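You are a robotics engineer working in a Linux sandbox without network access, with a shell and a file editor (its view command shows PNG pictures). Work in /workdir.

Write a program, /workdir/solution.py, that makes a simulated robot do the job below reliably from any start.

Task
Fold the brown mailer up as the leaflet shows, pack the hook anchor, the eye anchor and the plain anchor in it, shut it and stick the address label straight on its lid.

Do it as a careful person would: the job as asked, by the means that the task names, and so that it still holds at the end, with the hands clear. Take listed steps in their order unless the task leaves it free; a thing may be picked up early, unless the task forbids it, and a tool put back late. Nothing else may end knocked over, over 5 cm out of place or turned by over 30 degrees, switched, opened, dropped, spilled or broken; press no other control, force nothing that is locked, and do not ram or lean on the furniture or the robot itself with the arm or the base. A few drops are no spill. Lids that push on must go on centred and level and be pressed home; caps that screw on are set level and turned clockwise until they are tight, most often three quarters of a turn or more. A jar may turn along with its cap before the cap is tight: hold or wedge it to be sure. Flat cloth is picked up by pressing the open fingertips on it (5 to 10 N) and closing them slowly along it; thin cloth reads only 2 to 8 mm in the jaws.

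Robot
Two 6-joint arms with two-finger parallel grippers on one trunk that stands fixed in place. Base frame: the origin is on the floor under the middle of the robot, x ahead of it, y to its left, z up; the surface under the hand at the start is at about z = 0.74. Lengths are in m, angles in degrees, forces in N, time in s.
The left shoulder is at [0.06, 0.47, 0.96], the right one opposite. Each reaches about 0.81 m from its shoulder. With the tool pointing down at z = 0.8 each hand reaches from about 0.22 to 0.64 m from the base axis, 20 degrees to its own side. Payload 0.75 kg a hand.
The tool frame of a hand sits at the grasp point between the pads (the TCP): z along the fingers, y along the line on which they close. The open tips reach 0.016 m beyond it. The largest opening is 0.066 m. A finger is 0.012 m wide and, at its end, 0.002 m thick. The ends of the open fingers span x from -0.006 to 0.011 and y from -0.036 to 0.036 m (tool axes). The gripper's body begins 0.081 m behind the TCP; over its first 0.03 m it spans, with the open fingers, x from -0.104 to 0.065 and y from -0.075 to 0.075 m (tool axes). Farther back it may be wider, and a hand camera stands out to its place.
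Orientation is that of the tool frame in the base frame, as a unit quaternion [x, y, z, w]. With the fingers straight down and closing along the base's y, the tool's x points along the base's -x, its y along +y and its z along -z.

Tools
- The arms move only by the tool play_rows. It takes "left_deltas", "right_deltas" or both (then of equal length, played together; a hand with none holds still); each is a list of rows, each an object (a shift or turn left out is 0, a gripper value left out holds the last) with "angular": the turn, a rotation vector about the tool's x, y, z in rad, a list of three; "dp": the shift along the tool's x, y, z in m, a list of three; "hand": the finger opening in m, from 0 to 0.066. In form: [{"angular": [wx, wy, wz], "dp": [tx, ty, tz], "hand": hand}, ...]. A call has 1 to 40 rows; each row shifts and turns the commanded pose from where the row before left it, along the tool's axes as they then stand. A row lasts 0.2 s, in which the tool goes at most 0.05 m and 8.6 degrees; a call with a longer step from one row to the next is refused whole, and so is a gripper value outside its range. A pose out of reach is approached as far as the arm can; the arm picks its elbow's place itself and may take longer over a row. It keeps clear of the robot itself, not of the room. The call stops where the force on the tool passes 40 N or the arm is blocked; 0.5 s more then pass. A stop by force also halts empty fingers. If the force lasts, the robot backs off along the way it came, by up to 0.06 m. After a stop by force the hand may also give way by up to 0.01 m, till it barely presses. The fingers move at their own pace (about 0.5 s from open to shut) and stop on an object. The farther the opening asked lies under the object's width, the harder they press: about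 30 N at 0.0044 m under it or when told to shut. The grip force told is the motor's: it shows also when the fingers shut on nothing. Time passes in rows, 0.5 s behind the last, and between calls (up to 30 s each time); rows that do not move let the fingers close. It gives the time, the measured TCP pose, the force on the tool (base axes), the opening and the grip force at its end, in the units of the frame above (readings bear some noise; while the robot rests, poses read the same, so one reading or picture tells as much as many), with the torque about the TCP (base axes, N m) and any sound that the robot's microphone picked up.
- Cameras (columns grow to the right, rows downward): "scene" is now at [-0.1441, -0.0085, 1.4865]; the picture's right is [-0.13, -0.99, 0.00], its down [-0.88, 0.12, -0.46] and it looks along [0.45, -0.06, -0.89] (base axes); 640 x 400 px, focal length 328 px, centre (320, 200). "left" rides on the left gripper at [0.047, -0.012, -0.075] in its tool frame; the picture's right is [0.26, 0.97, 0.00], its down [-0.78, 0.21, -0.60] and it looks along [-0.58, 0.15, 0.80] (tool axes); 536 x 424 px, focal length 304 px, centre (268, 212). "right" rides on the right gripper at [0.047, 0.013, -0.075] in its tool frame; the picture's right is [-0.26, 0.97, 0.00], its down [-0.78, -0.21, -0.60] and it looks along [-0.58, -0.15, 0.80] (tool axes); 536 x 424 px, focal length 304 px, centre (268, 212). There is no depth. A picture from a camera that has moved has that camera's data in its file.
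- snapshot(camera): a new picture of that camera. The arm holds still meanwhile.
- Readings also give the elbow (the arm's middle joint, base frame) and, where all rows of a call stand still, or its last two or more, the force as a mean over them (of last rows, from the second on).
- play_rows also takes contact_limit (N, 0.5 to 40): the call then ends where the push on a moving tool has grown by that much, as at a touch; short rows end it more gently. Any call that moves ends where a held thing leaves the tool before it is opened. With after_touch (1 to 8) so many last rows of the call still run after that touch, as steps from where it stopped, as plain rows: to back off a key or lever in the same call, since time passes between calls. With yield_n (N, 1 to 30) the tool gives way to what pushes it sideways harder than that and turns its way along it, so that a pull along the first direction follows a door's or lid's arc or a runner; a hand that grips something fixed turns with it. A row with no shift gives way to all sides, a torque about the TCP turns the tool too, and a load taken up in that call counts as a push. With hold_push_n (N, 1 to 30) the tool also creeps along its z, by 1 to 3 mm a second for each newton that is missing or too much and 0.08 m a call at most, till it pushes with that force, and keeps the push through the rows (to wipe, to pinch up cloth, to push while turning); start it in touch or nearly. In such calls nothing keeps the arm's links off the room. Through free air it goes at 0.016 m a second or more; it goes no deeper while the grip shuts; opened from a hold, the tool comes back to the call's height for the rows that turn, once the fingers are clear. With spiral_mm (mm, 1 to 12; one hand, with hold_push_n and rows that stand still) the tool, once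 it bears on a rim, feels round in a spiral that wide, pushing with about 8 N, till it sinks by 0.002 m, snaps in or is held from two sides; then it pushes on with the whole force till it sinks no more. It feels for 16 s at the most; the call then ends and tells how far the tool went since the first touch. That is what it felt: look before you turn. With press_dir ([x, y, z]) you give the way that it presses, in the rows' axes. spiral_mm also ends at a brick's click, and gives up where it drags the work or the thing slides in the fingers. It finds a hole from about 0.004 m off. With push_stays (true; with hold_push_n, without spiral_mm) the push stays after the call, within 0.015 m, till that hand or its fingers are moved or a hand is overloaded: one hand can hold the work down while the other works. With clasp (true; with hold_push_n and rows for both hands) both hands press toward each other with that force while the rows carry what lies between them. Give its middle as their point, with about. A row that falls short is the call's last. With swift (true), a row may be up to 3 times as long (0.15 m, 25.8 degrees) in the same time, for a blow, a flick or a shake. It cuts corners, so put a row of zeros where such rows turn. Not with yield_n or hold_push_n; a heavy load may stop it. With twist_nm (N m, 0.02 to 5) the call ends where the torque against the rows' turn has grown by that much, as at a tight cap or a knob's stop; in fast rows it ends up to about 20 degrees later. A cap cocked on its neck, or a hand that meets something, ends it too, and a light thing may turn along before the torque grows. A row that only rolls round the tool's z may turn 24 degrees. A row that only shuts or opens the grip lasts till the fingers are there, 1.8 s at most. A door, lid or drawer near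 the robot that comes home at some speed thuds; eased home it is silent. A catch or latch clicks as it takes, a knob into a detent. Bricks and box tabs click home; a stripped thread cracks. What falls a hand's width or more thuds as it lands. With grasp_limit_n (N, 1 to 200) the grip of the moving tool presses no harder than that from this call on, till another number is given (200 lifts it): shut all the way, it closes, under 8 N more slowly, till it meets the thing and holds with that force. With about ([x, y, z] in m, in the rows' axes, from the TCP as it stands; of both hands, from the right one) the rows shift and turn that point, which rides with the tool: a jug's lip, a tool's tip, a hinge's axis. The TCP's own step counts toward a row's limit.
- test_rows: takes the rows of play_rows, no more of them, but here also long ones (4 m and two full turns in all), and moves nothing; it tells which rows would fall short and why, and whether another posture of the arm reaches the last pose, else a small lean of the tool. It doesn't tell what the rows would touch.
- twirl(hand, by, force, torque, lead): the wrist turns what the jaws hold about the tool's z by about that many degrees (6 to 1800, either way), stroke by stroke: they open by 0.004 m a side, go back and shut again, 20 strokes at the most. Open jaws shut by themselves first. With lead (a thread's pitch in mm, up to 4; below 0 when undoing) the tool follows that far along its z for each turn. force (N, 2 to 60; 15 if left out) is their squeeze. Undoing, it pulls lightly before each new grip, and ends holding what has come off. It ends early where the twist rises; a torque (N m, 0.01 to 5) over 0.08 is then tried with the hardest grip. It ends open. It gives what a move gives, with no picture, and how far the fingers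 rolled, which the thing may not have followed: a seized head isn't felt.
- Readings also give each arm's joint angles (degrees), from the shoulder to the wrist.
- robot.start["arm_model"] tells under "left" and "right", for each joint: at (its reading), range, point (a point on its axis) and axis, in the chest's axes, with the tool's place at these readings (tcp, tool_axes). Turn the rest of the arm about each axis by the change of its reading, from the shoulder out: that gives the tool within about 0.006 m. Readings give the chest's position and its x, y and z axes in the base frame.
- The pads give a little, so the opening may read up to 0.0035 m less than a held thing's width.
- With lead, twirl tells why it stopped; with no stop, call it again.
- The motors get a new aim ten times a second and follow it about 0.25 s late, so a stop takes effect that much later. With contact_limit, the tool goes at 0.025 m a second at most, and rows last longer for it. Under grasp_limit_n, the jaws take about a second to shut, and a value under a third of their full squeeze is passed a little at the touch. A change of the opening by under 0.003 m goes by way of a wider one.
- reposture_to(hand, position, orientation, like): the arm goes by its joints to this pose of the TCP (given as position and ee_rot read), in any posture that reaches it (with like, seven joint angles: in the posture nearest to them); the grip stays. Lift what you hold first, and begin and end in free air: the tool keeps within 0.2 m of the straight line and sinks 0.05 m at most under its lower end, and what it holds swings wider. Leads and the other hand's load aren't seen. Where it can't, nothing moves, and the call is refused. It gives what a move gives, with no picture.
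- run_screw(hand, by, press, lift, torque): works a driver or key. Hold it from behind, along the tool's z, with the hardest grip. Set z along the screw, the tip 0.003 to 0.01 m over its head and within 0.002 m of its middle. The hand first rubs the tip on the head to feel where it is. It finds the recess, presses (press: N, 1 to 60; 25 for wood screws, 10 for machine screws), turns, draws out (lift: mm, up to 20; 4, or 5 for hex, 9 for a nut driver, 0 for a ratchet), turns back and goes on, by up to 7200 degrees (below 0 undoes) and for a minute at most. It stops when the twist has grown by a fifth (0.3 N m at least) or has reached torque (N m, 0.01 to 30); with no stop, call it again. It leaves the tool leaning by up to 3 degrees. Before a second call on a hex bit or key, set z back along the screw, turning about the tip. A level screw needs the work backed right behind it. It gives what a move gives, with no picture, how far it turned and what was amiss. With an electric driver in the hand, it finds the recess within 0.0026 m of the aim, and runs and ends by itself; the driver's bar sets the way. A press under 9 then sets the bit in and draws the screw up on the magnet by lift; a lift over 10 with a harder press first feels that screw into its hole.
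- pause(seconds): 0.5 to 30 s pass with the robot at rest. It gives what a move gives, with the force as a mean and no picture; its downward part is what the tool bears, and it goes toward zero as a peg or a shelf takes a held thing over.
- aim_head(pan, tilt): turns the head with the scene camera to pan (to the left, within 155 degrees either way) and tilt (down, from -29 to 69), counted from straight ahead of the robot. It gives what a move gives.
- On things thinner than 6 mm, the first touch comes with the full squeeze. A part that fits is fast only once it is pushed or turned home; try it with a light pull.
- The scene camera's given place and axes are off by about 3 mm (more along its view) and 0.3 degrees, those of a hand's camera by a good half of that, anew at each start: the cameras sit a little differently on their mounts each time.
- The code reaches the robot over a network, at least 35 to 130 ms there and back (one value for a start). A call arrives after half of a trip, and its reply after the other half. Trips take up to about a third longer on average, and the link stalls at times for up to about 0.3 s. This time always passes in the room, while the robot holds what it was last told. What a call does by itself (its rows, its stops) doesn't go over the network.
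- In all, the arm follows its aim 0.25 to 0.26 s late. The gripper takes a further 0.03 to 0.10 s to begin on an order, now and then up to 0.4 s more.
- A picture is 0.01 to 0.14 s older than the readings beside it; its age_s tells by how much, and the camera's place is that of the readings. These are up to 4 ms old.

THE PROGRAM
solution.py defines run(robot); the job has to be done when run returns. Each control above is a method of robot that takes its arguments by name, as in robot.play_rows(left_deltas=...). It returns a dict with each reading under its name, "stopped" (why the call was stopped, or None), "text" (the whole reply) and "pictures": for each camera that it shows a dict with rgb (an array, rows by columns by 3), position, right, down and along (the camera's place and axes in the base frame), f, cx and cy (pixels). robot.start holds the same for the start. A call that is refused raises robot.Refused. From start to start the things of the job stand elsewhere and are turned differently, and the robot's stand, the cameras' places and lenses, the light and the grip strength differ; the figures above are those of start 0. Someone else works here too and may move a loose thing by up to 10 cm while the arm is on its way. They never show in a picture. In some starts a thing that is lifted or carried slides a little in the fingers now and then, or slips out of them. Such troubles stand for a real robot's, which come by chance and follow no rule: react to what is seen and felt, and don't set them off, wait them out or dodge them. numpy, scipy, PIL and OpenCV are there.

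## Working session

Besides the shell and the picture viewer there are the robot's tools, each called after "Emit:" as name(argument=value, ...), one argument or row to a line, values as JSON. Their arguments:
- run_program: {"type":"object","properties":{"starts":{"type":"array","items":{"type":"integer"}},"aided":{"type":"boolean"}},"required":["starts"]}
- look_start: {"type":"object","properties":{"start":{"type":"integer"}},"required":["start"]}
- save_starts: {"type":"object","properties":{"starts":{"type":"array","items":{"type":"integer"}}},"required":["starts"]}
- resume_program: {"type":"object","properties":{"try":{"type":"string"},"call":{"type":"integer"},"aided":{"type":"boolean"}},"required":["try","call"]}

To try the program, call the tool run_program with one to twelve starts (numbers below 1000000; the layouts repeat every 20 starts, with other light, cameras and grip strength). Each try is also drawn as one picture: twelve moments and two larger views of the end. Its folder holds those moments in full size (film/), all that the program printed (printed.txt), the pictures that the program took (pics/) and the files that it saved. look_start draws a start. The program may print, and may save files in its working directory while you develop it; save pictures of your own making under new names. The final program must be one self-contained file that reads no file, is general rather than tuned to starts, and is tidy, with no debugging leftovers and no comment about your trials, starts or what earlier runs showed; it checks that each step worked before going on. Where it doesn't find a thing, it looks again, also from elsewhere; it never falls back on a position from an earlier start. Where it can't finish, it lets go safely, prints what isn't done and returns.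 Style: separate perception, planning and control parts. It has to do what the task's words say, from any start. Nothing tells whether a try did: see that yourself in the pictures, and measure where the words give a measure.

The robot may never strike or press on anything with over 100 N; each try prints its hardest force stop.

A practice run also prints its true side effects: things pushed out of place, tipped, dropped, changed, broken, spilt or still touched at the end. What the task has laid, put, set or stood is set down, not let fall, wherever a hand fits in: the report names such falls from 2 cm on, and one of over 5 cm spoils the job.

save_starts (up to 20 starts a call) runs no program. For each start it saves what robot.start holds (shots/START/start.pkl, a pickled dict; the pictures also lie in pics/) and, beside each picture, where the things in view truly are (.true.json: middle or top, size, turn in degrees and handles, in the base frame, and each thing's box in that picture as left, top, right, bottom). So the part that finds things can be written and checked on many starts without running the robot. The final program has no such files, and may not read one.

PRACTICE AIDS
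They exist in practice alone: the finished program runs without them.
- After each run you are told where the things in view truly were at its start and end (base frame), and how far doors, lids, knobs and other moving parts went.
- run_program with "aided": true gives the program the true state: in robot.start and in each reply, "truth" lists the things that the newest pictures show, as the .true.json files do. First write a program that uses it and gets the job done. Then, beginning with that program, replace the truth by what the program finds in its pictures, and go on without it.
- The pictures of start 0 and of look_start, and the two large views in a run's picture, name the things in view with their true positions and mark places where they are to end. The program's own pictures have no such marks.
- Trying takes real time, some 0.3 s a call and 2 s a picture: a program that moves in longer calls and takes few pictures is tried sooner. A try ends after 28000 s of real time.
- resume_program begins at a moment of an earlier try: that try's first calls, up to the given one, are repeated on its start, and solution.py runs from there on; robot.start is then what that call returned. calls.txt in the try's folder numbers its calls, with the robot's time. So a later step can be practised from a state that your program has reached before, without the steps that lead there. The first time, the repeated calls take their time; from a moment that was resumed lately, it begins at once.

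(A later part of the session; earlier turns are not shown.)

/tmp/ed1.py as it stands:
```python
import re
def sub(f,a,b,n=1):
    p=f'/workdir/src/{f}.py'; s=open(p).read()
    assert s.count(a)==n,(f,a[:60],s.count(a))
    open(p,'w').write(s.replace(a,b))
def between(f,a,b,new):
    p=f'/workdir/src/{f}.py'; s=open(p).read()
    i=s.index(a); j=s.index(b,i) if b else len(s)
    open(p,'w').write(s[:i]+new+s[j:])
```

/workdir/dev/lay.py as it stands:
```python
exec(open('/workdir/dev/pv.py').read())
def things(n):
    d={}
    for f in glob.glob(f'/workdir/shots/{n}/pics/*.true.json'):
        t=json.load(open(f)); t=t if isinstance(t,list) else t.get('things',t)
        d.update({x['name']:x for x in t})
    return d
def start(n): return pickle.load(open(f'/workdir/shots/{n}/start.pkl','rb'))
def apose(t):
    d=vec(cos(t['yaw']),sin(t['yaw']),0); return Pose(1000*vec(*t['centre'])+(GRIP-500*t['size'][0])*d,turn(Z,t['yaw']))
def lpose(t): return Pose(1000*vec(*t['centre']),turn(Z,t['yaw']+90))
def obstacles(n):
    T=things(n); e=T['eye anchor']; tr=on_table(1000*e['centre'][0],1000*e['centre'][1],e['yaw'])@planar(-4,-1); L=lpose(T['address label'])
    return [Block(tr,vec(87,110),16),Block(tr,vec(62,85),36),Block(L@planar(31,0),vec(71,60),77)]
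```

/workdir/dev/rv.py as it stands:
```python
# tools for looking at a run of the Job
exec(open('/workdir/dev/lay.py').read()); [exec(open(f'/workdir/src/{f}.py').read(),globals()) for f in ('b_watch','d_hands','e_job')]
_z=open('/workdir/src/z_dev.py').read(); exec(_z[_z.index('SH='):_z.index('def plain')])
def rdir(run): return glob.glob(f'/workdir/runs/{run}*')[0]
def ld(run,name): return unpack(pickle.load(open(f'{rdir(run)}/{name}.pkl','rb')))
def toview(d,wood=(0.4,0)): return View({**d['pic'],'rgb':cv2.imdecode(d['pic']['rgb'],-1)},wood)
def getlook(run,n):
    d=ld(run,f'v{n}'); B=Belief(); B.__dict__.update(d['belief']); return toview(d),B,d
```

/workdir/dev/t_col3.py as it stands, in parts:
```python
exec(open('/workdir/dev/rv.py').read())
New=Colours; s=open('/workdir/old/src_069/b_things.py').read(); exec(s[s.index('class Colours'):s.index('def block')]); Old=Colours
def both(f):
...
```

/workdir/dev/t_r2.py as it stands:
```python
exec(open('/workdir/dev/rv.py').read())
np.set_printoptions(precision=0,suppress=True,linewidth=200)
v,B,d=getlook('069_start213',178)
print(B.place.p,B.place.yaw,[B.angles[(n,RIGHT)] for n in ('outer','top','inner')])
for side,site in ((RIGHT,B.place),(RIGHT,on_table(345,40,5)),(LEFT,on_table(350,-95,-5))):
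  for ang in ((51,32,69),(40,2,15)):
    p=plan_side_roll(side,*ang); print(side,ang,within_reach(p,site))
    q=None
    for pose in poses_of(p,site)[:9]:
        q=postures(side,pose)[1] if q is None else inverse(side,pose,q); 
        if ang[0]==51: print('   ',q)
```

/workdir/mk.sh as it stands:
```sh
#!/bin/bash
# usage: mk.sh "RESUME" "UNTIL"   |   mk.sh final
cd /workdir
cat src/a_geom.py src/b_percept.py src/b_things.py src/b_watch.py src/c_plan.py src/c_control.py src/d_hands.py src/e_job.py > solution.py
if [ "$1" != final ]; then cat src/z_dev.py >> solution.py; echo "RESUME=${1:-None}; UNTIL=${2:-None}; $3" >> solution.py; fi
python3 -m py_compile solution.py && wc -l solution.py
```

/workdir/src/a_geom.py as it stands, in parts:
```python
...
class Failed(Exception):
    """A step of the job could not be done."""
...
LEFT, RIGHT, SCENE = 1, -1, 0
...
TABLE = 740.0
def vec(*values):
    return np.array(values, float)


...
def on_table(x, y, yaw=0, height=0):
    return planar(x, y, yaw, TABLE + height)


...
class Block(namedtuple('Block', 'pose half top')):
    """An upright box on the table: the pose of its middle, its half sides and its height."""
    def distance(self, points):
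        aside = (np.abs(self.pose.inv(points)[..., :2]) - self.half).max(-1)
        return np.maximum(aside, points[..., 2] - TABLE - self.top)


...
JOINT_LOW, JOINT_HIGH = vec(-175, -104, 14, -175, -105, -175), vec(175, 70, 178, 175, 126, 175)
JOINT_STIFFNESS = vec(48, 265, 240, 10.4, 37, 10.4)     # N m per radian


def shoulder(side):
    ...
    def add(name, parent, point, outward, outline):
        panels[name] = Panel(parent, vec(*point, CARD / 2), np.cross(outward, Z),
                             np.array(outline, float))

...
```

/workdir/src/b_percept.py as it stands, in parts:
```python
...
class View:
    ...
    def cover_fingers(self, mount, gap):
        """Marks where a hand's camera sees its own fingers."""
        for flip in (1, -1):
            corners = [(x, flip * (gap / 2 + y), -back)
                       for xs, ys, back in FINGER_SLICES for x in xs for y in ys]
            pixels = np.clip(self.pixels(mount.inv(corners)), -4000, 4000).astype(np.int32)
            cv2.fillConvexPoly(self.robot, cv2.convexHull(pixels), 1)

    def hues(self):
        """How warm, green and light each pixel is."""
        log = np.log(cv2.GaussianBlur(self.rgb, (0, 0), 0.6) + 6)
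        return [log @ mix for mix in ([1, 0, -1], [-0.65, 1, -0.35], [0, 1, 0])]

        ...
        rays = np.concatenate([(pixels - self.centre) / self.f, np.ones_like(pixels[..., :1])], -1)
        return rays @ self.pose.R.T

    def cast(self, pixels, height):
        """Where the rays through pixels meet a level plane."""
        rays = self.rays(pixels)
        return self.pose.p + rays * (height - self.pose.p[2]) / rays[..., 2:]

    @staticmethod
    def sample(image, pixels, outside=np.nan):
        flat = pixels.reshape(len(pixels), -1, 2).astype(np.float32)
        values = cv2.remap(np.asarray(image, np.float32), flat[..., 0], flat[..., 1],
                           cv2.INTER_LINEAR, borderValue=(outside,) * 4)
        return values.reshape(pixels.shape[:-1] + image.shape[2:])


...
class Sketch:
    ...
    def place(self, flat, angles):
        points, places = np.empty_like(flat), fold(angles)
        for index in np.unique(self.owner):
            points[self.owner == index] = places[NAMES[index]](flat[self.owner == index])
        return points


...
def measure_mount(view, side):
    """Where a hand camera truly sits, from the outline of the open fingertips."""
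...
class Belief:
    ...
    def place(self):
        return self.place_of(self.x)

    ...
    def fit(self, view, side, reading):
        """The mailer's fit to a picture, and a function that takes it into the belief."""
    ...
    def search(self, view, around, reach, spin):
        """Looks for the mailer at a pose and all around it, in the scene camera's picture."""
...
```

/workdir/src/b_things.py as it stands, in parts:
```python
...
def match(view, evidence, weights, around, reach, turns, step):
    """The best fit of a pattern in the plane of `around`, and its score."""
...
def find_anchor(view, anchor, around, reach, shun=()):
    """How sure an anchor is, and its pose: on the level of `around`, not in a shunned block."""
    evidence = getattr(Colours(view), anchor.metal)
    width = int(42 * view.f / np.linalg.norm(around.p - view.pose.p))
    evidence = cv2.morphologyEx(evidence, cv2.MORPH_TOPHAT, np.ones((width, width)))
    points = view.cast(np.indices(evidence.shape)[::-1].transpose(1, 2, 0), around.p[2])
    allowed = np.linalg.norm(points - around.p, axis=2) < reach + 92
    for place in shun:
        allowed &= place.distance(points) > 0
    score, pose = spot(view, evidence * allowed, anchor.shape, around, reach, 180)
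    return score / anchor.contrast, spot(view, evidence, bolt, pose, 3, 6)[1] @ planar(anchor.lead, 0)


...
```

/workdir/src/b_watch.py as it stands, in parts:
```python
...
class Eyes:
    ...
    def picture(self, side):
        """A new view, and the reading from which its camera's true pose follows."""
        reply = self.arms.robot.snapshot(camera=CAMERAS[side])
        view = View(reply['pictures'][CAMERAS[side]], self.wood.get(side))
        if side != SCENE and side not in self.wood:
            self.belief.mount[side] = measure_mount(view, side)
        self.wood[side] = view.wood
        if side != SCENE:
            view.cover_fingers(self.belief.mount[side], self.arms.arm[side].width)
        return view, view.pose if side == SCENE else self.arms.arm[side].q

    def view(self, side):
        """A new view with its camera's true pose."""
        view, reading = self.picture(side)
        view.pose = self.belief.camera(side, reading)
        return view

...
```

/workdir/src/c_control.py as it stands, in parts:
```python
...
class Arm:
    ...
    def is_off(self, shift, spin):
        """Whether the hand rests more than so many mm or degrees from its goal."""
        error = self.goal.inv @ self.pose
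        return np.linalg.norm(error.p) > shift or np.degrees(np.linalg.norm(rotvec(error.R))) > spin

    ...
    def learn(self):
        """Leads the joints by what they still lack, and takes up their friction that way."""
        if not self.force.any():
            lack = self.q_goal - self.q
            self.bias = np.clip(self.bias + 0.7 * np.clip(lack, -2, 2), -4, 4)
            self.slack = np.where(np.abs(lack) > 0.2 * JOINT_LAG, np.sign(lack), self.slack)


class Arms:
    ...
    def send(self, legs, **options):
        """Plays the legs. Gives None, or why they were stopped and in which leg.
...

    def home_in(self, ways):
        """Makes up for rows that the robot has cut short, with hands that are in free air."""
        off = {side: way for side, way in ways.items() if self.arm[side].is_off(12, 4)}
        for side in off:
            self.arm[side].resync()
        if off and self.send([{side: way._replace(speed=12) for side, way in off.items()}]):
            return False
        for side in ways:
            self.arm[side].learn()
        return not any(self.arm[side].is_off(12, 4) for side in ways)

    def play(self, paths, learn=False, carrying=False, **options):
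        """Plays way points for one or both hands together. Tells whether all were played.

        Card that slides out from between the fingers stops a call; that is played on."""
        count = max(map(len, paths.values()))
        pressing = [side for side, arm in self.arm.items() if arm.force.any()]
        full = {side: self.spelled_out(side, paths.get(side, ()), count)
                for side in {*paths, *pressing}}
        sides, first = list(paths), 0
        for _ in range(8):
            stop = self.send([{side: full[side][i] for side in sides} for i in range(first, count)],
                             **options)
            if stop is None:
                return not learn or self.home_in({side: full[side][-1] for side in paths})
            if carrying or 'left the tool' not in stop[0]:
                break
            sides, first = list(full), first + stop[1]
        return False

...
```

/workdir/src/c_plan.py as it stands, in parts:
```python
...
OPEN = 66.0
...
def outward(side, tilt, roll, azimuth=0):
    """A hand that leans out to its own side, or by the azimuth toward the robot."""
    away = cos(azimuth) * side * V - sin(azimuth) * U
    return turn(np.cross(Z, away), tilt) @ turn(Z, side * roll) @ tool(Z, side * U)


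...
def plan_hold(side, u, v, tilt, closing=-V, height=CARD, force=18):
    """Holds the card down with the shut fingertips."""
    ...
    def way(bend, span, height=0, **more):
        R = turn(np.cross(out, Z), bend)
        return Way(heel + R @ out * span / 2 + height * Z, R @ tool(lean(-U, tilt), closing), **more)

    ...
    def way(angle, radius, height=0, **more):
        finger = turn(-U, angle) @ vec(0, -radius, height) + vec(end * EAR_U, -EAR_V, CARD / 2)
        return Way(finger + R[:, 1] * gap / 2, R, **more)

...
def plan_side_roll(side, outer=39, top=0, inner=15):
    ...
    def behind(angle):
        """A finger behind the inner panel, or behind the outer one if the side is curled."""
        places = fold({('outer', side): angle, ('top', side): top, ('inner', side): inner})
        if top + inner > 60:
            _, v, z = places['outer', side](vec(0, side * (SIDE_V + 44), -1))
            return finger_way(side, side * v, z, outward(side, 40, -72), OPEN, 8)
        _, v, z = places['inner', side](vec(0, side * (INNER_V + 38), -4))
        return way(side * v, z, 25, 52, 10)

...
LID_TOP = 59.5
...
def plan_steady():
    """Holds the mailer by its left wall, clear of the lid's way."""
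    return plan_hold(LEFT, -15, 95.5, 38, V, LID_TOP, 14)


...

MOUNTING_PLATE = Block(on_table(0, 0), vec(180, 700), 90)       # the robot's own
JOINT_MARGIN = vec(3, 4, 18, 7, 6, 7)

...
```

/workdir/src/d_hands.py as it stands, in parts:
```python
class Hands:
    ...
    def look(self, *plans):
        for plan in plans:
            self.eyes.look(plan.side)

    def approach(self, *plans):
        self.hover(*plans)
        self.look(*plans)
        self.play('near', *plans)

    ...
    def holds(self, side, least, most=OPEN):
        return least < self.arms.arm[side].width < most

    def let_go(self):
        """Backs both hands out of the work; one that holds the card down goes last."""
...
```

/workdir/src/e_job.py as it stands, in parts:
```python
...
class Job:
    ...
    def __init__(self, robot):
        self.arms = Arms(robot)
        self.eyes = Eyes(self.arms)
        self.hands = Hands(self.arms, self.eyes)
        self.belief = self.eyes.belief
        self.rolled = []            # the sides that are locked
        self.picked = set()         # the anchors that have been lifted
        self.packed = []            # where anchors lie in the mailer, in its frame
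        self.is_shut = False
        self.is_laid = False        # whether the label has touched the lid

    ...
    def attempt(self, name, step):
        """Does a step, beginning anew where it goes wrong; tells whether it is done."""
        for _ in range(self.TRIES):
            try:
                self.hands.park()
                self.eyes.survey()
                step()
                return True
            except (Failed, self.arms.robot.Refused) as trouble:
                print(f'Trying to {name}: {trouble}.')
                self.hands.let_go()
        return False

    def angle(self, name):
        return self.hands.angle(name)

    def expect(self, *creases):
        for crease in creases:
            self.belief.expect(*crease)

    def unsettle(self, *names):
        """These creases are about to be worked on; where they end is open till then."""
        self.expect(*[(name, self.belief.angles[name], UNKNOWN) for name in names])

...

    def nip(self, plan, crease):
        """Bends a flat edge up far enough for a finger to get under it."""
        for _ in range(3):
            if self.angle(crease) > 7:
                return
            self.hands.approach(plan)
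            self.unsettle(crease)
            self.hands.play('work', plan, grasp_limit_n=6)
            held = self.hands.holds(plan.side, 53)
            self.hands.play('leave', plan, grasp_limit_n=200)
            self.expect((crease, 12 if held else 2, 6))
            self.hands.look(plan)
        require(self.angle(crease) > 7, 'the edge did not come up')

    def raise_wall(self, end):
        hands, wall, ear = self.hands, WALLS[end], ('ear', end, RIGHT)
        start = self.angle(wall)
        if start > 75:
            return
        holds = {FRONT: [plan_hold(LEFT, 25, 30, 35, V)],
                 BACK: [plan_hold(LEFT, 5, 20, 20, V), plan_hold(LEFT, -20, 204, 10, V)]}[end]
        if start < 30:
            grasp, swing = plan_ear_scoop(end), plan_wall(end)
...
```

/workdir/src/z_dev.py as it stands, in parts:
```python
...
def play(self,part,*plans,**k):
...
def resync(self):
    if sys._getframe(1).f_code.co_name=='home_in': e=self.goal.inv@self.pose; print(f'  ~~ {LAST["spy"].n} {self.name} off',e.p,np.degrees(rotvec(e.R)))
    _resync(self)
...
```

View /workdir/v/a.png

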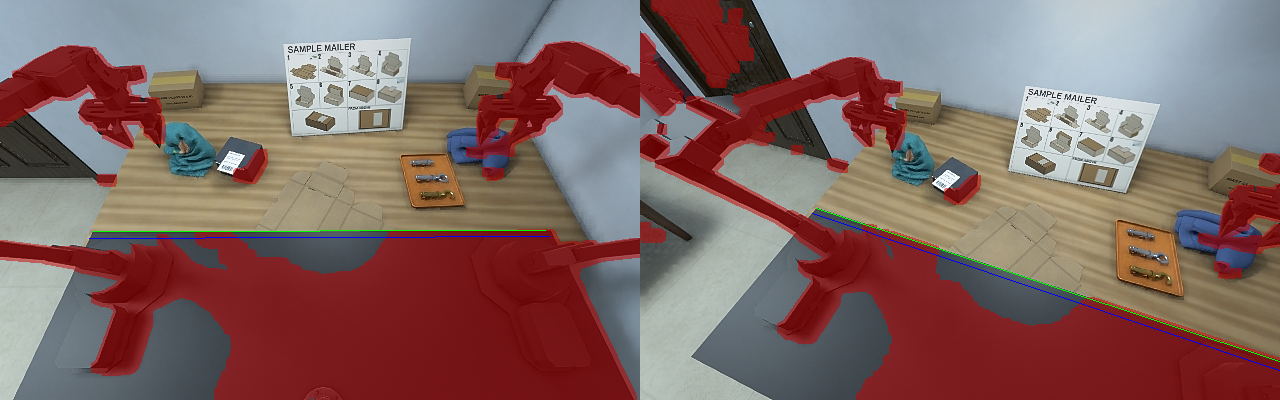

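```bash
cd /workdir; python3 - <<'E'
import glob,re
for d in sorted(glob.glob('/workdir/runs/069*')):
    P=open(d+'/printed.txt').read().split('\n'); L=open(d+'/trace.txt').read().split('\n'); T={}
    for i,l in enumerate(L):
        m=re.match(r'(\d+) \w+ t=',l)
        if m: T[int(m[1])]=L[i+1]
    for i,l in enumerate(P):
        if re.search(r'work shut_lid:\d+ l\(',l):
            n=int(l.split()[0]); k=next((x for x in P[i-1:i-4:-1] if ' left ' in x),'')
            print(d[-3:],re.search(r'err\(.*?\)|$',k)[0],'near',re.search(r'e\[.*?\]',T[n-1])[0],'->',re.search(r'l\(.*',l)[0][:90])
E
```

```text
200 err(2.9,-1.2,-0.7,-0.9) near e[-1.7 -0.1 -0.2] -> l(-18,112,41) e(-2.5,16.9,-20.4) F(0,1,2) w0.3 F=86 T=61 box(-3,1,1) tilt0
203 err(-2.2,1.2,-0.8,-1.2) near e[-3.6  0.8 -2.5] -> l(-17,99,59) e(-2.4,3.2,-2.3) F(-7,3,17) w0.1 F=86 T=61 box(2,-1,1) tilt0
203 err(-2.2,0.2,-0.9,0.6) near e[ 0.6 -0.5 -1.3] -> l(-14,98,62) e(1.1,2.5,0.6) F(1,-3,15) w0.0 F=86 T=52 box(2,1,-1) tilt2
203 err(-0.9,1.2,-1.0,-0.1) near e[0.2 2.1 0.6] -> l(-15,97,61) e(-0.4,1.9,-0.1) F(-2,-0,15) w0.0 F=87 T=49 box(1,-1,0) tilt0
214 err(-2.4,0.8,1.5,0.5) near e[1.2 3.5 1.5] -> l(-17,95,61) e(-2.0,-0.3,-0.8) F(-3,1,15) w0.0 F=85 T=62 box(2,-1,-1) tilt0
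218 err(-0.9,-2.9,-0.1,-0.8) near e[-0.  -0.  -0.4] -> l(-19,110,44) e(-4.4,14.5,-17.3) F(1,-1,3) w0.0 F=86 T=61 box(1,3,1) tilt0
218 err(0.2,-2.5,-0.2,-0.5) near e[ 1.   0.3 -0.1] -> l(-20,111,44) e(-4.6,15.0,-17.8) F(1,-2,3) w0.0 F=86 T=49 box(-0,3,0) tilt0
218 err(-1.0,-3.7,-0.3,-0.9) near e[-0.2  0.8  0.2] -> l(-16,99,60) e(-0.5,3.7,-1.5) F(-1,0,16) w0.0 F=86 T=49 box(1,4,1) tilt0
218 err(0.6,-4.2,-0.3,-0.8) near e[ 2.2  1.  -0.9] -> l(-16,96,63) e(-0.8,0.0,2.0) F(1,-2,14) w0.0 F=86 T=40 box(-1,4,1) tilt0
401 err(-5.9,-2.4,-0.4,-0.8) near e[ 0.2 -0.5  0.2] -> l(-20,110,46) e(-5.3,14.1,-15.5) F(1,1,3) w0.0 F=86 T=62 box(6,3,1) tilt0
405 err(-0.7,-1.1,1.4,-0.4) near e[-1.9  0.7 -2.4] -> l(-14,96,63) e(1.3,0.9,1.2) F(-1,-3,14) w0.0 F=85 T=61 box(1,1,0) tilt1
406 err(-6.1,-1.0,0.0,-0.0) near e[-1.1 -0.3 -1.9] -> l(-20,109,46) e(-5.4,13.5,-16.0) F(2,-2,4) w0.1 F=86 T=61 box(6,1,0) tilt0
411 err(-5.0,-1.4,0.2,-0.4) near e[ 0.8  0.6 -1.9] -> l(-21,110,43) e(-5.7,14.1,-18.3) F(-2,1,3) w0.1 F=87 T=62 box(5,1,0) tilt0
411 err(-4.0,-0.9,0.1,-0.0) near e[ 0.3  2.3 -2.4] -> l(-15,97,63) e(-0.1,1.1,1.3) F(-1,-1,16) w0.0 F=87 T=50 box(4,1,0) tilt1
411 err(-4.5,-0.9,0.1,-0.6) near e[-2.4  0.7 -1.1] -> l(-16,108,45) e(-1.1,12.5,-16.1) F(1,-1,4) w0.1 F=89 T=41 box(4,1,1) tilt0
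411 err(-4.9,-0.1,-0.0,0.0) near e[0.6 1.8 0.8] -> l(-15,95,63) e(0.5,-0.1,1.4) F(-3,2,16) w0.1 F=89 T=35 box(5,0,-0) tilt0
412 err(-2.6,-0.2,0.3,-0.3) near e[1.  2.2 1.6] -> l(-18,94,63) e(-3.3,-1.4,1.1) F(-2,1,18) w0.0 F=86 T=61 box(3,0,0) tilt0
415 err(-5.2,0.7,0.2,-0.7) near e[ 0.2 -0.6  0. ] -> l(-21,108,42) e(-6.3,13.0,-19.4) F(1,-2,3) w0.0 F=86 T=62 box(5,-1,1) tilt0
415 err(-2.9,0.7,0.1,0.2) near e[-3.   0.   0.1] -> l(-18,112,42) e(-3.3,16.8,-19.6) F(1,-1,4) w0.0 F=86 T=50 box(3,-1,-0) tilt0
415 err(-3.8,1.7,-0.0,-0.1) near e[ 1.5 -0.6 -1.2] -> l(-20,110,43) e(-5.1,14.1,-18.5) F(2,-2,3) w0.1 F=86 T=50 box(4,-2,0) tilt0
415 err(-3.0,1.5,-0.1,-0.6) near e[3.  1.3 0.6] -> l(-19,108,44) e(-4.3,12.2,-17.4) F(0,-2,2) w0.1 F=86 T=50 box(3,-1,1) tilt0
```

```bash
cd /workdir; grep -h -B12 -A3 "Trying to pack" runs/069_start{214,405}/printed.txt | cut -c1-170; grep -h "Trying" runs/069*/printed.txt | sort | uniq -c
```

```text
296   work pack:2288 r(-11,25,10) e(0.6,1.3,2.1) F(-9,-13,3) w13.1 box(2,-1,-1) tilt0
301 right ok 0.75/115 err(-2.7,2.6,1.8,0.4) at(393,-26,0) Lt86/91
302 find_anchor 0.85 [376.   7. 753.] err(-6.3,-4.5,-1.2,1.7)
   inside True True [-12.  -5.  14.] -89
## 303 pack the plain anchor t=878
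307 search ok 0.89/88 err(-2.3,1.1,1.8,0.2) at(393,-26,0) 1s
309 find_anchor 0.65 [ 477. -362.  756.] err(25.7,1.0,0.0,-179.9)
311 find_anchor 0.86 [ 476. -326.  756.] err(-9.6,0.1,0.0,0.1)
314   work pack:2282 r(-2,-1,9) e(-1.8,-0.7,-1.3) F(2,-4,4) w21.6 box(-301,-82,90) tilt0
315   work pack:2282 r(7,1,9) e(1.0,0.9,-1.3) F(-4,9,-0) w11.0 box(-301,-82,90) tilt0
316   work pack:2282 r(-6,2,10) e(0.4,2.3,-0.4) F(5,-8,3) w22.0 box(-301,-82,90) tilt0
317   work pack:2282 r(-0,-0,9) e(-0.0,-0.1,-1.4) F(-4,7,-1) w22.0 box(-301,-82,90) tilt0
Trying to pack the plain anchor: the anchor is not in the fingers.
322 search ok 0.90/88 err(-2.1,0.9,1.8,0.3) at(393,-26,0) 1s
324 find_anchor 0.69 [ 477. -340.  756.] err(-0.4,1.0,0.0,-0.4)
326 find_anchor 0.81 [ 477. -337.  756.] err(-2.6,0.3,0.0,-0.4)
--
278 find_anchor 0.68 [416.  -1. 753.] err(2.3,-2.0,-0.4,-0.0)
   inside True True [33. -7. 13.] -80
## 279 pack the eye anchor t=853
281 search ok 0.87/89 err(-0.5,-1.0,1.6,-0.3) at(390,-23,0) 1s
283 find_anchor 0.72 [ 346. -456.  756.] err(-4.7,4.5,1.0,-3.6)
285 find_anchor 0.88 [ 344. -450.  759.] err(-3.7,-1.4,4.3,0.9)
287   near pack:2282 r(3,-0,24) e(2.8,-0.1,-3.1) F(-1,0,3) w35.7
288   work pack:2282 r(0,0,12) e(0.4,0.5,-1.8) F(1,-2,2) w20.2 box(-82,-422,175) tilt0
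289   work pack:2282 r(4,1,13) e(-1.8,1.0,-0.5) F(-7,-2,-0) w13.0 box(-82,-422,175) tilt0
  ~~ 291 right off [ 6.9 -6.4 10.7] [-0.2  0.7  0.4]
292   hover pack:2285 r(-13,18,27) e(-0.3,-6.4,-11.0) F(3,3,-5) w13.0
296   work pack:2292 r(10,-0,12) e(3.8,-0.1,-1.3) F(4,1,4) w13.0 box(-82,-422,175) tilt0
Trying to pack the eye anchor: a hand was stopped on its way.
303 search ok 0.86/89 err(-0.6,-1.2,1.6,-0.1) at(390,-23,0) 1s
305 right ok 0.73/109 err(-0.9,-1.3,1.6,0.0) at(390,-23,0)
306 find_anchor 0.01 [345. -84. 753.] err(-42.6,-365.9,-1.4,79.0)
      1 Trying to pack the eye anchor: a hand was stopped on its way.
      1 Trying to pack the plain anchor: the anchor is not in the fingers.
      1 Trying to raise the front wall: a hand was stopped on its way.
      3 Trying to raise the front wall: the mailer, the tray or the label is not to be seen.
      3 Trying to roll the side on the right: a pose is out of the right arm's reach.
      1 Trying to roll the side on the right: the side did not lock.
     14 Trying to shut the lid: the lid sprang back.
      2 Trying to stick the label on: the label is not in the fingers.
      6 Trying to stick the label on: the label is not where it was.
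      8 Trying to stick the label on: the left arm cannot reach its work.
```

```bash
cd /workdir; grep -A2 -E '^(289|29[0-3]) ' runs/069_start405/trace.txt | grep -v '^   l' | cut -c1-200; grep -h "~~" runs/069*/printed.txt | cut -c1-100;  grep -h -E "^[0-9]+   (hover|near|leave)" runs/069*/printed.txt | grep -v shut_lid | awk '{print $2,$3}' | sort | uniq -c | sort -rn | head -20; grep -h '!!' runs/069*/printed.txt | sed 's/^ *!! [0-9]* *//' | cut -c1-110 | sed 's/row [0-9]*/row/' | sort | uniq -c | sort -rn | head
```

```text
289 play_rows t=875
   r [ 4.2  1.  12.8] e[-1.8  1.  -0.5] F[-6.6 -1.5 -0.2] w13.0 q[  4.  17. 135.  -0.  29.  -2.] c-q[-0.2 -0.9  0.3 -0.4 -0.7  0.4] b[-0.7 -0.1 -0.5 -0.1 -0.7 -0.3]
--
290 play_rows t=877
   r [ 2.   1.2 92.6] e[-4.   1.2 -0.7] F[ 1.5 -0.5 -5.9] w13.0 q[  4.   3. 132.  -0.  46.  -2.] c-q[-0.3 -1.3 -0.4 -0.2 -0.4  0.3] b[-0.7 -0.1 -0.5 -0.1 -0.7 -0.3]
--
291 play_rows t=883
   r [-6.3 17.1 27.5] e[  6.8  -6.9 -10.5] F[0.3 2.1 1.2] w13.0 q[ 56.  56.  52.  -2.  71. -33.] c-q[-0.3 -0.5  0.1 -0.1 -0.5  0.5] b[-0.7 -0.1 -0.5 -0.1 -0.7 -0.3]
--
292 play_rows t=884
   r [-13.4  17.6  27. ] e[ -0.3  -6.4 -11. ] F[ 3.2  3.  -4.6] w13.0 q[ 56.  56.  52.  -2.  72. -33.] c-q[-0.  -1.7 -0.5  0.1 -0.9 -0.3] b[-0.7 -0.1 -0.5 -0.1 -0.7 -0.3]
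--
293 play_rows t=888
   r [ -26.3 -259.7  115.2] e[-1.3  0.3  5.2] F[ 6.9  5.5 -4.1] w13.0 q[ 33.   9. 117.  -2.  52. -56.] c-q[-1.1 -0.4 -0.2  0.3 -1.4 -1.8] b[-0.5 -0.8 -0.6 -0.1 -0.9 -0.6]
  ~~ 48 right off [11.3 -5.3  4.5] [1.2 1.2 0.3]
  ~~ 384 right off [-7.7 12.3  0.9] [-1.  -0.3 -0.6]
  ~~ 412 right off [-4.9 11.5  3.4] [-1.1  0.1 -0.6]
  ~~ 422 right off [15.4 -5.3 -3.6] [0.4 0.1 1.6]
  ~~ 47 right off [ 7.3 -6.2  8.8] [ 0.9  1.2 -0.2]
  ~~ 401 right off [12.2 -8.6 -4.7] [1.1 0.  0.8]
  ~~ 291 right off [ 6.9 -6.4 10.7] [-0.2  0.7  0.4]
  ~~ 389 right off [12.4 -8.5  2.5] [0.7 0.6 1.1]
     21 near raise_wall:2164
     17 near fold_ears:2191
      7 near raise_wall:2153
      6 near raise_wall:2159
      6 near pack:2282
      5 near roll_side:2223
      5 near raise_wall:2151
      5 near pack:2288
      5 near fold_ears:2183
      3 near raise_wall:2160
      2 near seat_sides:2268
      2 near roll_side:2214
      2 near bend_wings:2350
      1 near stick_label:2481
      1 near roll_side:2232
      1 near roll_side:2217
      1 near raise_wall:2167
      1 near fold_ears:2185
      1 near fold_ears:2184
      1 hover pack:2285
     20 ['heard: click, click']
      4 stopped in row (right hand): the held thing left the tool; the commanded pose is now the measured one []
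      4 ["right hand out of reach, approached as far as the arm can: row (row 1: the arm can't take that pose from t
      2 stopped in row (left hand): the held thing left the tool; the commanded pose is now the measured one []
      1 stopped in row (right hand): the force on the tool passed its limit at 40 N (the readings are from after th
      1 ['right hand out of reach, approached as far as the arm can: row (row 1: the arm is stretched; short by 0.0 
      1 ["left hand out of reach, approached as far as the arm can: row (row 1: the arm can't take that pose from th
```

```bash
cd /workdir; python3 - <<'E'
exec(open('/tmp/ed1.py').read())
# plate
sub('c_plan',"MOUNTING_PLATE = Block(on_table(0, 0), vec(180, 700), 90)       # the robot's own\n","")
sub('a_geom',"JOINT_STIFFNESS = vec(48, 265, 240, 10.4, 37, 10.4)     # N m per radian\n","JOINT_STIFFNESS = vec(48, 265, 240, 10.4, 37, 10.4)     # N m per radian\nMOUNTING_PLATE = Block(on_table(0, 0), vec(180, 700), 90)\n")
sub('b_percept',"    def hues(self):",'''    def cover_plate(self):
        """Marks where the scene camera sees the robot's mounting plate."""
        self.robot[MOUNTING_PLATE.distance(self.plane(TABLE + MOUNTING_PLATE.top)) < 6] = 1

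    def hues(self):''')
sub('b_percept',"    @staticmethod\n    def sample(",'''    def plane(self, height):
        """For each pixel, the point of a level plane that it shows."""
        return self.cast(np.indices(self.light.shape)[::-1].transpose(1, 2, 0), height)

    @staticmethod
    def sample(''')
sub('b_things',"view.cast(np.indices(evidence.shape)[::-1].transpose(1, 2, 0), around.p[2])","view.plane(around.p[2])")
between('b_watch',"        if side != SCENE and side not in self.wood:","    def view(self, side):",'''        is_first, self.wood[side] = side not in self.wood, view.wood
        if side == SCENE:
            view.cover_plate()
            return view, view.pose
        if is_first:
            self.belief.mount[side] = measure_mount(view, side)
        view.cover_fingers(self.belief.mount[side], self.arms.arm[side].width)
        return view, self.arms.arm[side].q

''')
# hold
sub('c_plan',"plan_hold(LEFT, -15, 95.5, 38, V, LID_TOP, 14)","plan_hold(LEFT, -15, 92.5, 38, V, LID_TOP, 12)")
# retry of the roll
sub('c_plan',"outward(side, 40, -72), OPEN, 8)","outward(side, 36, -58), OPEN, 8)")
# home_in
between('c_control',"    def home_in(self, ways):","    def play(self, paths",'''    def home_in(self, ways):
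        """Brings hands in free air to their way points, where they have fallen short of them."""
        def astray():
            return {side: way._replace(speed=12) for side, way in ways.items() if self.arm[side].is_off(12, 4)}

        for _ in range(2):
            legs = astray()
            for side in legs:
                self.arm[side].resync()
            if legs and self.send([legs]):
                return False
        for side in ways:
            self.arm[side].learn()
        return not astray()

''')
# nip
between('e_job',"    def nip(self, plan, crease):","    def raise_wall(",'''    def nip(self, plan, crease):
        """Bends a flat edge up far enough for a finger to get under it."""
        for _ in range(4):
            if self.angle(crease) > (3 if crease in self.nipped else 9):
                return
            self.hands.approach(plan)
            self.unsettle(crease)
            self.hands.play('work', plan, grasp_limit_n=6)
            held = self.hands.holds(plan.side, 52.5)
            self.hands.play('leave', plan, grasp_limit_n=200)
            if held:
                self.nipped.add(crease)
            self.expect((crease, 12 if held else 1, 4))
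            self.hands.look(plan)
        raise Failed('the edge does not come up')

''')
sub('e_job',"        self.rolled = []            # the sides that are locked\n","        self.nipped = set()         # the creases at which the fingers have bent an edge up\n        self.rolled = []            # the sides that are locked\n")
sub('e_job',"            except (Failed, self.arms.robot.Refused) as trouble:\n                print(f'Trying to {name}: {trouble}.')\n","            except (Failed, self.arms.robot.Refused) as trouble:\n                print(f'Trying to {name}: {trouble}.')\n")
E
python3 - <<'E'
import glob,re
for d in sorted(glob.glob('/workdir/runs/06[349]*')):
    P=open(d+'/printed.txt').read().split('\n'); o=''
    for i,l in enumerate(P):
        m=re.search(r'work raise_wall.* w([\d.]+) r[fb]e=(\d+)( box|$)',l)
        if m and float(m[1])>40:
            k=next((re.search(r' r[fb]e(\S+)',x) for x in P[i+1:i+3] if re.search(r' r[fb]e\d',x)),None); o+=f' | w{m[1]} {m[2]} {k and k[1]}'
    print(d[-8:],o)
E
```

```text
3_start0  | w55.8 33 10/14 | w59.7 32 12/13
_start13  | w56.6 33 10/14 | w51.9 1 None | w56.3 30 12/12
_start16  | w54.6 31 11/13 | w49.9 0 None | w49.4 0 None | w55.3 29 10/11
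_start18  | w59.0 34 12/15 | w49.8 0 None | w57.9 32 11/13
_start19  | w59.3 35 12/15 | w57.3 30 10/12
3_start2  | w55.7 32 10/13 | w55.5 30 None
3_start3  | w57.3 33 11/14 | w59.9 32 12/13
3_start4  | w57.9 33 11/14 | w58.1 30 12/12
3_start5  | w57.5 33 10/14 | w57.6 30 10/12
3_start7  | w60.0 34 11/15 | w56.8 30 None
3_start8  | w57.5 34 11/15 | w58.6 32 12/13
3_start9  | w56.6 32 10/14 | w57.1 28 11/11
start101  | w57.1 33 12/14 | w58.7 31 12/12
start106  | w50.2 8 6/8 | w54.3 41 14/19 | w58.6 30 11/12
start110  | w60.2 36 12/16 | w58.8 32 12/13
start111  | w57.9 33 11/14 | w50.3 1 None | w53.2 26 None
start112  | w56.4 32 11/13 | w58.5 31 12/13
start114  | w56.8 33 11/14 | w49.7 1 None | w55.9 29 11/12
start115  | w56.9 32 11/14 | w53.6 1 None | w53.3 25 None
start117  | w56.0 32 11/13 | w50.8 0 None | w49.9 0 None | w58.7 31 13/13
start120  | w58.0 33 11/14 | w58.7 32 13/13
start125  | w57.5 33 11/14 | w54.1 28 10/10
start136  | w57.7 33 10/14 | w56.7 30 11/12
start139  | w55.9 32 10/13 | w55.1 29 12/11
start200  | w59.2 34 11/15 | w60.0 32 12/13
start203  | w60.5 35 12/15 | w56.4 30 11/12
start213  | w57.2 33 11/14 | w54.6 29 11/11
start214  | w60.2 35 12/15 | w53.6 1 None | w57.9 31 12/12
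start218  | w56.9 33 11/14 | w56.0 31 12/12
start401  | w54.6 31 10/13 | w49.8 0 None | w57.3 30 13/12
start405  | w58.2 34 11/14 | w52.6 1 None | w57.4 31 11/12
start406  | w56.5 33 11/14 | w50.3 1 None | w51.3 1 None | w58.8 32 12/13
start410 
start411  | w58.0 33 11/14 | w55.3 28 10/11
start412  | w58.7 33 11/14 | w49.9 1 None | w55.7 30 12/12
start415  | w57.8 33 10/14 | w57.8 30 11/12
```

```bash
cd /workdir; python3 - <<'E'
exec(open('/tmp/ed1.py').read())
sub('e_job',"(3 if crease in self.nipped else 9)","(4.5 if crease in self.nipped else 9)")
sub('e_job',"12 if held else 1, 4))","12 if held else 1, 6))")
sub('e_job',"                self.hands.let_go()\n","                self.nipped.clear()\n                self.hands.let_go()\n")
E
OMP_NUM_THREADS=1 python3 dev/t_r2.py | grep -v '^   '; cat > dev/t_s410.py <<'E'
exec(open('/workdir/dev/rv.py').read())
np.set_printoptions(precision=0,suppress=True,linewidth=200)
for n in (22,37,39,41,43):
    v,B,d=getlook('069_start410',n); v.cover_plate(); a=d['args']; ok=B.search(v,*a); print(n,ok,B.place.p,round(B.place.yaw),B.fit(v,SCENE,v.pose)[0].score)
E
OMP_NUM_THREADS=1 python3 dev/t_s410.py; cat dev/dry2.py
```

```text
[373.  56. 742.] 5.949429950260836 [np.float64(50.37293353815029), np.float64(34.43668472985339), np.float64(68.6842860276337)]
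-1 (51, 32, 69) True
-1 (40, 2, 15) True
-1 (51, 32, 69) True
-1 (40, 2, 15) True
1 (51, 32, 69) True
1 (40, 2, 15) True
22 True [327. -14. 740.] -132 0.7396123468304142
37 True [278.  43. 740.] -117 0.7541872886311589
39 True [280.  45. 740.] -118 0.7398634962002443
41 True [277.  43. 740.] -117 0.7531757914457476
43 True [279.  44. 740.] -118 0.7494405763020116
# dry run of the Job on a layout, with a robot that follows exactly and eyes that know
exec(open('/workdir/dev/lay.py').read()); [exec(open(f'/workdir/src/{f}.py').read(),globals()) for f in ('b_watch','d_hands','e_job')]
import traceback,os
src=open('/workdir/dev/clear.py').read(); exec(src[src.index('def poly_pts'):src.index('Q0=')])
PTS={n:p[::2] for n,p in PTS.items()}
GP={}
def gp(g):
    g=int(g/6)*6+3
    if g not in GP: GP[g]=gpts(g)[::2]
    return GP[g]
class Fake:
    class Refused(Exception): pass
    def __init__(s,n):
        s.start=start(n); s.t=0; s.calls=0; s.pics=0; s.q={k:np.delete(s.start[HAND[k]+'_joint angles'],2) for k in HAND}; s.gap={k:66 for k in HAND}; s.worst={}; s.job=None; s.O=obstacles(n); s.width={}; s.rep=0
        s.start=s.reply()
    def reply(s):
        r={'stopped':None,'text':'click click','pictures':{}}; s.calls+=1
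        for k,q in s.q.items():
            T=forward(k,q)@Pose(-TIP,np.eye(3)); n=HAND[k]
            r.update({n+'_position':T.p/1000,n+'_ee_rot':Rotation.from_matrix(T.R).as_quat(),n+'_width':max(s.gap[k],0)/1000,n+'_ft_force':[0,0,0],n+'_joint angles':np.insert(q,2,0),n+'_grip_force':0})
        return r
    def check(s,side,kind=''):
        st=[f for f in traceback.extract_stack() if f.filename=='<string>']
        fr=sys._getframe(); part=None; names=[]
        while fr:
            if fr.f_code.co_name=='play' and 'part' in fr.f_locals: part=fr.f_locals['part']
            if fr.f_code.co_name in dir(Job)+['park','prepare'] and not fr.f_code.co_name.startswith('_'): names.append(f'{fr.f_code.co_name}:{fr.f_lineno}')
            fr=fr.f_back
        where=f'{s.step}|{"<".join(n for n in names if not n.startswith("attempt"))}|{part or kind}|{HAND[side]}'
        q=s.q[side]; T=forward(side,q); g=s.gap[side]; P=gp(g); W=T(P); far=P[:,2]<-30; B=s.job.belief
        m=dict(table=W[far,2].min()-TABLE,plate=MOUNTING_PLATE.distance(W).min(),joint=min((q-JOINT_LOW).min(),(JOINT_HIGH-q).min())+3,q5=abs(q[4]) if kind!='repost' else 99)
        if 'pack' not in s.step: m['tray']=clearance(W,s.O[:2])
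        else: m['tray']=clearance(W[far],s.O[:2])
        m['feeder']=clearance(W if 'stick' not in s.step else W[far],s.O[2:])
        o=forward(-side,s.q[-side])
        if np.linalg.norm(o.p-T.p)<400: m['other']=min(d.min() for d in gdist(T.inv(o(gp(s.gap[-side]))),g).values())-5
        if part in(None,'hover','near') or 'pack' in s.step:
            F=fold(B.angles); L=T.inv@B.place
            if np.linalg.norm(L.p)<480:
              for n in PANELS:
                D=gdist((L@F[n])(PTS[n]),g,0); k=min(D,key=lambda k:D[k].min()); d=D[k].min()-1.5
                m['card '+nm(n)+' '+k]=d+(7 if part in('near','work') and k=='finger' else 0)
        for k,v in m.items():
            if v<8 and v<s.worst.get((where,k),(99,))[0]: s.worst[where,k]=(v,B.place.inv(T.p).round(),q.round())
    def pause(s,seconds): s.t+=seconds; return s.reply()
    def reposture_to(s,hand,like,**k):
        side=1 if hand=='left' else -1; s.t+=4; a=s.q[side]; b=np.delete(like,2); s.rep+=1
        A,B_=forward(side,a)(-TIP),forward(side,b)(-TIP)
        for x in np.linspace(0,1,16):
            s.q[side]=a+x*(b-a); s.check(side,'repost'); p=forward(side,s.q[side])(-TIP); d=np.linalg.norm(np.linspace(A,B_,20)-p,axis=1).min()
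            if 200-d<s.worst.get((s.step,'dev'),(20,))[0]: s.worst[s.step,'dev']=(200-d,a.round(),b.round())
        return s.reply()
    def play_rows(s,**k): s.t+=0.7+0.2*len(k.get('left_deltas') or k.get('right_deltas')); return s.reply()
    def snapshot(s,camera): return s.reply()
    def aim_head(s,**k): return s.reply()
def dry(n,verbose=True):
    F=Fake(n); T=things(n); job=Job(F); F.job=job; E=job.eyes; B=job.belief; B.put(tbox(T.values()),0,0)
    row0=Arm.row_to
    def row_to(self,goal,gap,force):
        r=row0(self,goal,gap,force); F.q[self.side]=self.q_goal; F.gap[self.side]=gap; F.check(self.side); return r
    Arm.row_to=row_to
    def look(side,*g): [B.expect(*c) for c in (g[0] if g else ())]; F.pics+=1; job.arms.frame=B.place; B.doubts.update({k:min(v,2) for k,v in B.doubts.items()})
    def survey():
        F.pics+=1; job.arms.frame=B.place; E.tray=F.O[0]; E.feeder=lpose(T['address label'])
    E.look=look; E.survey=survey; E.view=lambda side:None
    E.anchor=lambda a:(lambda p:planar(*p.p[:2],p.yaw,TABLE+16))(apose(T[a.name+' anchor']))
    G=globals(); G['find_anchor']=lambda v,a,p,r,*k:(1,p); G['find_feeder']=lambda v,p,*a:p; G['find_label']=lambda v,p,*a:p[0]@(LABEL_SPOT if a[0]==60 else WORLD)
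    job.hands.holds=lambda *a:True
    sites=[]
    if 'cs0' not in G: G['cs0']=choose_site
    def cs(here,wish,angles,plans,*a):
        r=cs0(here,wish,angles,plans,*a)
        if r is None and not all(within_reach(p,here) for p in plans): print(n,'NO SITE',F.step,[i for i,p in enumerate(plans) if not within_reach(p,here)])
        return r
    G['choose_site']=cs
    first=int(os.environ.get('FIRST',0))
    if first:
        B.put(on_table(352,-95,-5),0,0); job.rolled=[RIGHT,LEFT]
        for k in NAMES: B.angles[k]={'front':86,'back':84,'base':0,'lid':0,'flap':0}[k] if isinstance(k,str) else {'ear':90,'wing':0,'outer':90,'top':82,'inner':98}[k[0]]
    for name,step in job.steps()[first:]:
        if B.angles['back']>50 and 'label' not in name: B.angles['back']=84
        F.step=name; t=F.t; p=B.place
        try: job.hands.park(); survey(); step()
        except Failed as e: print(n,'FAILED',name,e,[f'{f.name}:{f.lineno}' for f in traceback.extract_tb(e.__traceback__)][1:]); break
        if np.linalg.norm(p.p-B.place.p)>1: sites.append(f'{name[:12]}({B.place.p[0]:.0f},{B.place.p[1]:.0f},{B.place.yaw:.0f})')
    Arm.row_to=row0
    print(n,'time',round(F.t),'calls',F.calls,'pics',F.pics,'repostures',F.rep,*sites,flush=True)
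    return F
if __name__=='__main__':
    lim=float(sys.argv[1])
    for n in map(int,sys.argv[2:]):
        F=dry(n)
        for (w,k),v in F.worst.items():
            if v[0]<lim: print('   ',k,round(v[0]),w,v[1],v[2] if k in('joint','q5','dev') else '')
```

```bash
cd /workdir; sed -i "s/lambda v,p,\*a:p\[0\]@/lambda v,p,*a:p@/; s/B.put(tbox(T.values()),0,0)/B.put(eval(os.environ.get('AT','tbox(T.values())')),0,0)/" dev/dry2.py; (AT="on_table(277,48,-118)" OMP_NUM_THREADS=1 timeout 500 python3 dev/dry2.py -3 10 > /tmp/o1 2>&1 & OMP_NUM_THREADS=1 timeout 500 python3 dev/dry2.py -3 6 >/tmp/o2 2>&1; wait); cat /tmp/o1 /tmp/o2 | cut -c1-250; ./mk.sh None None "MISS=False; SPLIT={('tuck_flap','work',3):[1,2]}"
```

```text
10 time 1001 calls 294 pics 97 repostures 22 raise the fr(340,3,5) fold the ear(333,52,10) fold the ear(367,-102,-10) roll the sid(338,-107,-5) seat the sid(390,-25,-0)
    dev -3 roll the side on the right [ 10. -15. 114.   0.  81.  10.] [  25.    3.  124. -123.  -55.   10.]
    dev -23 roll the side on the left [ 10. -15. 114.   0.  81.  10.] [  39.    6.  114. -142.  -47.   10.]
    card flap rail -7 shut the lid|tuck_flap:392<shut_lid:370|hover|right [-14. -15.  95.] 
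6 time 969 calls 287 pics 94 repostures 22 raise the fr(328,15,10) fold the ear(345,52,10) fold the ear(355,-102,-10) roll the sid(338,-107,-5) seat the sid(390,-25,-0)
    dev -8 roll the side on the right [ 10. -15. 114.   0.  81.  10.] [  24.    5.  122. -124.  -56.   10.]
    dev -23 roll the side on the left [ 10. -15. 114.   0.  81.  10.] [  39.    6.  114. -142.  -47.   10.]
    card flap rail -7 shut the lid|tuck_flap:392<shut_lid:370|hover|right [-14. -15.  95.] 
2721 solution.py
```

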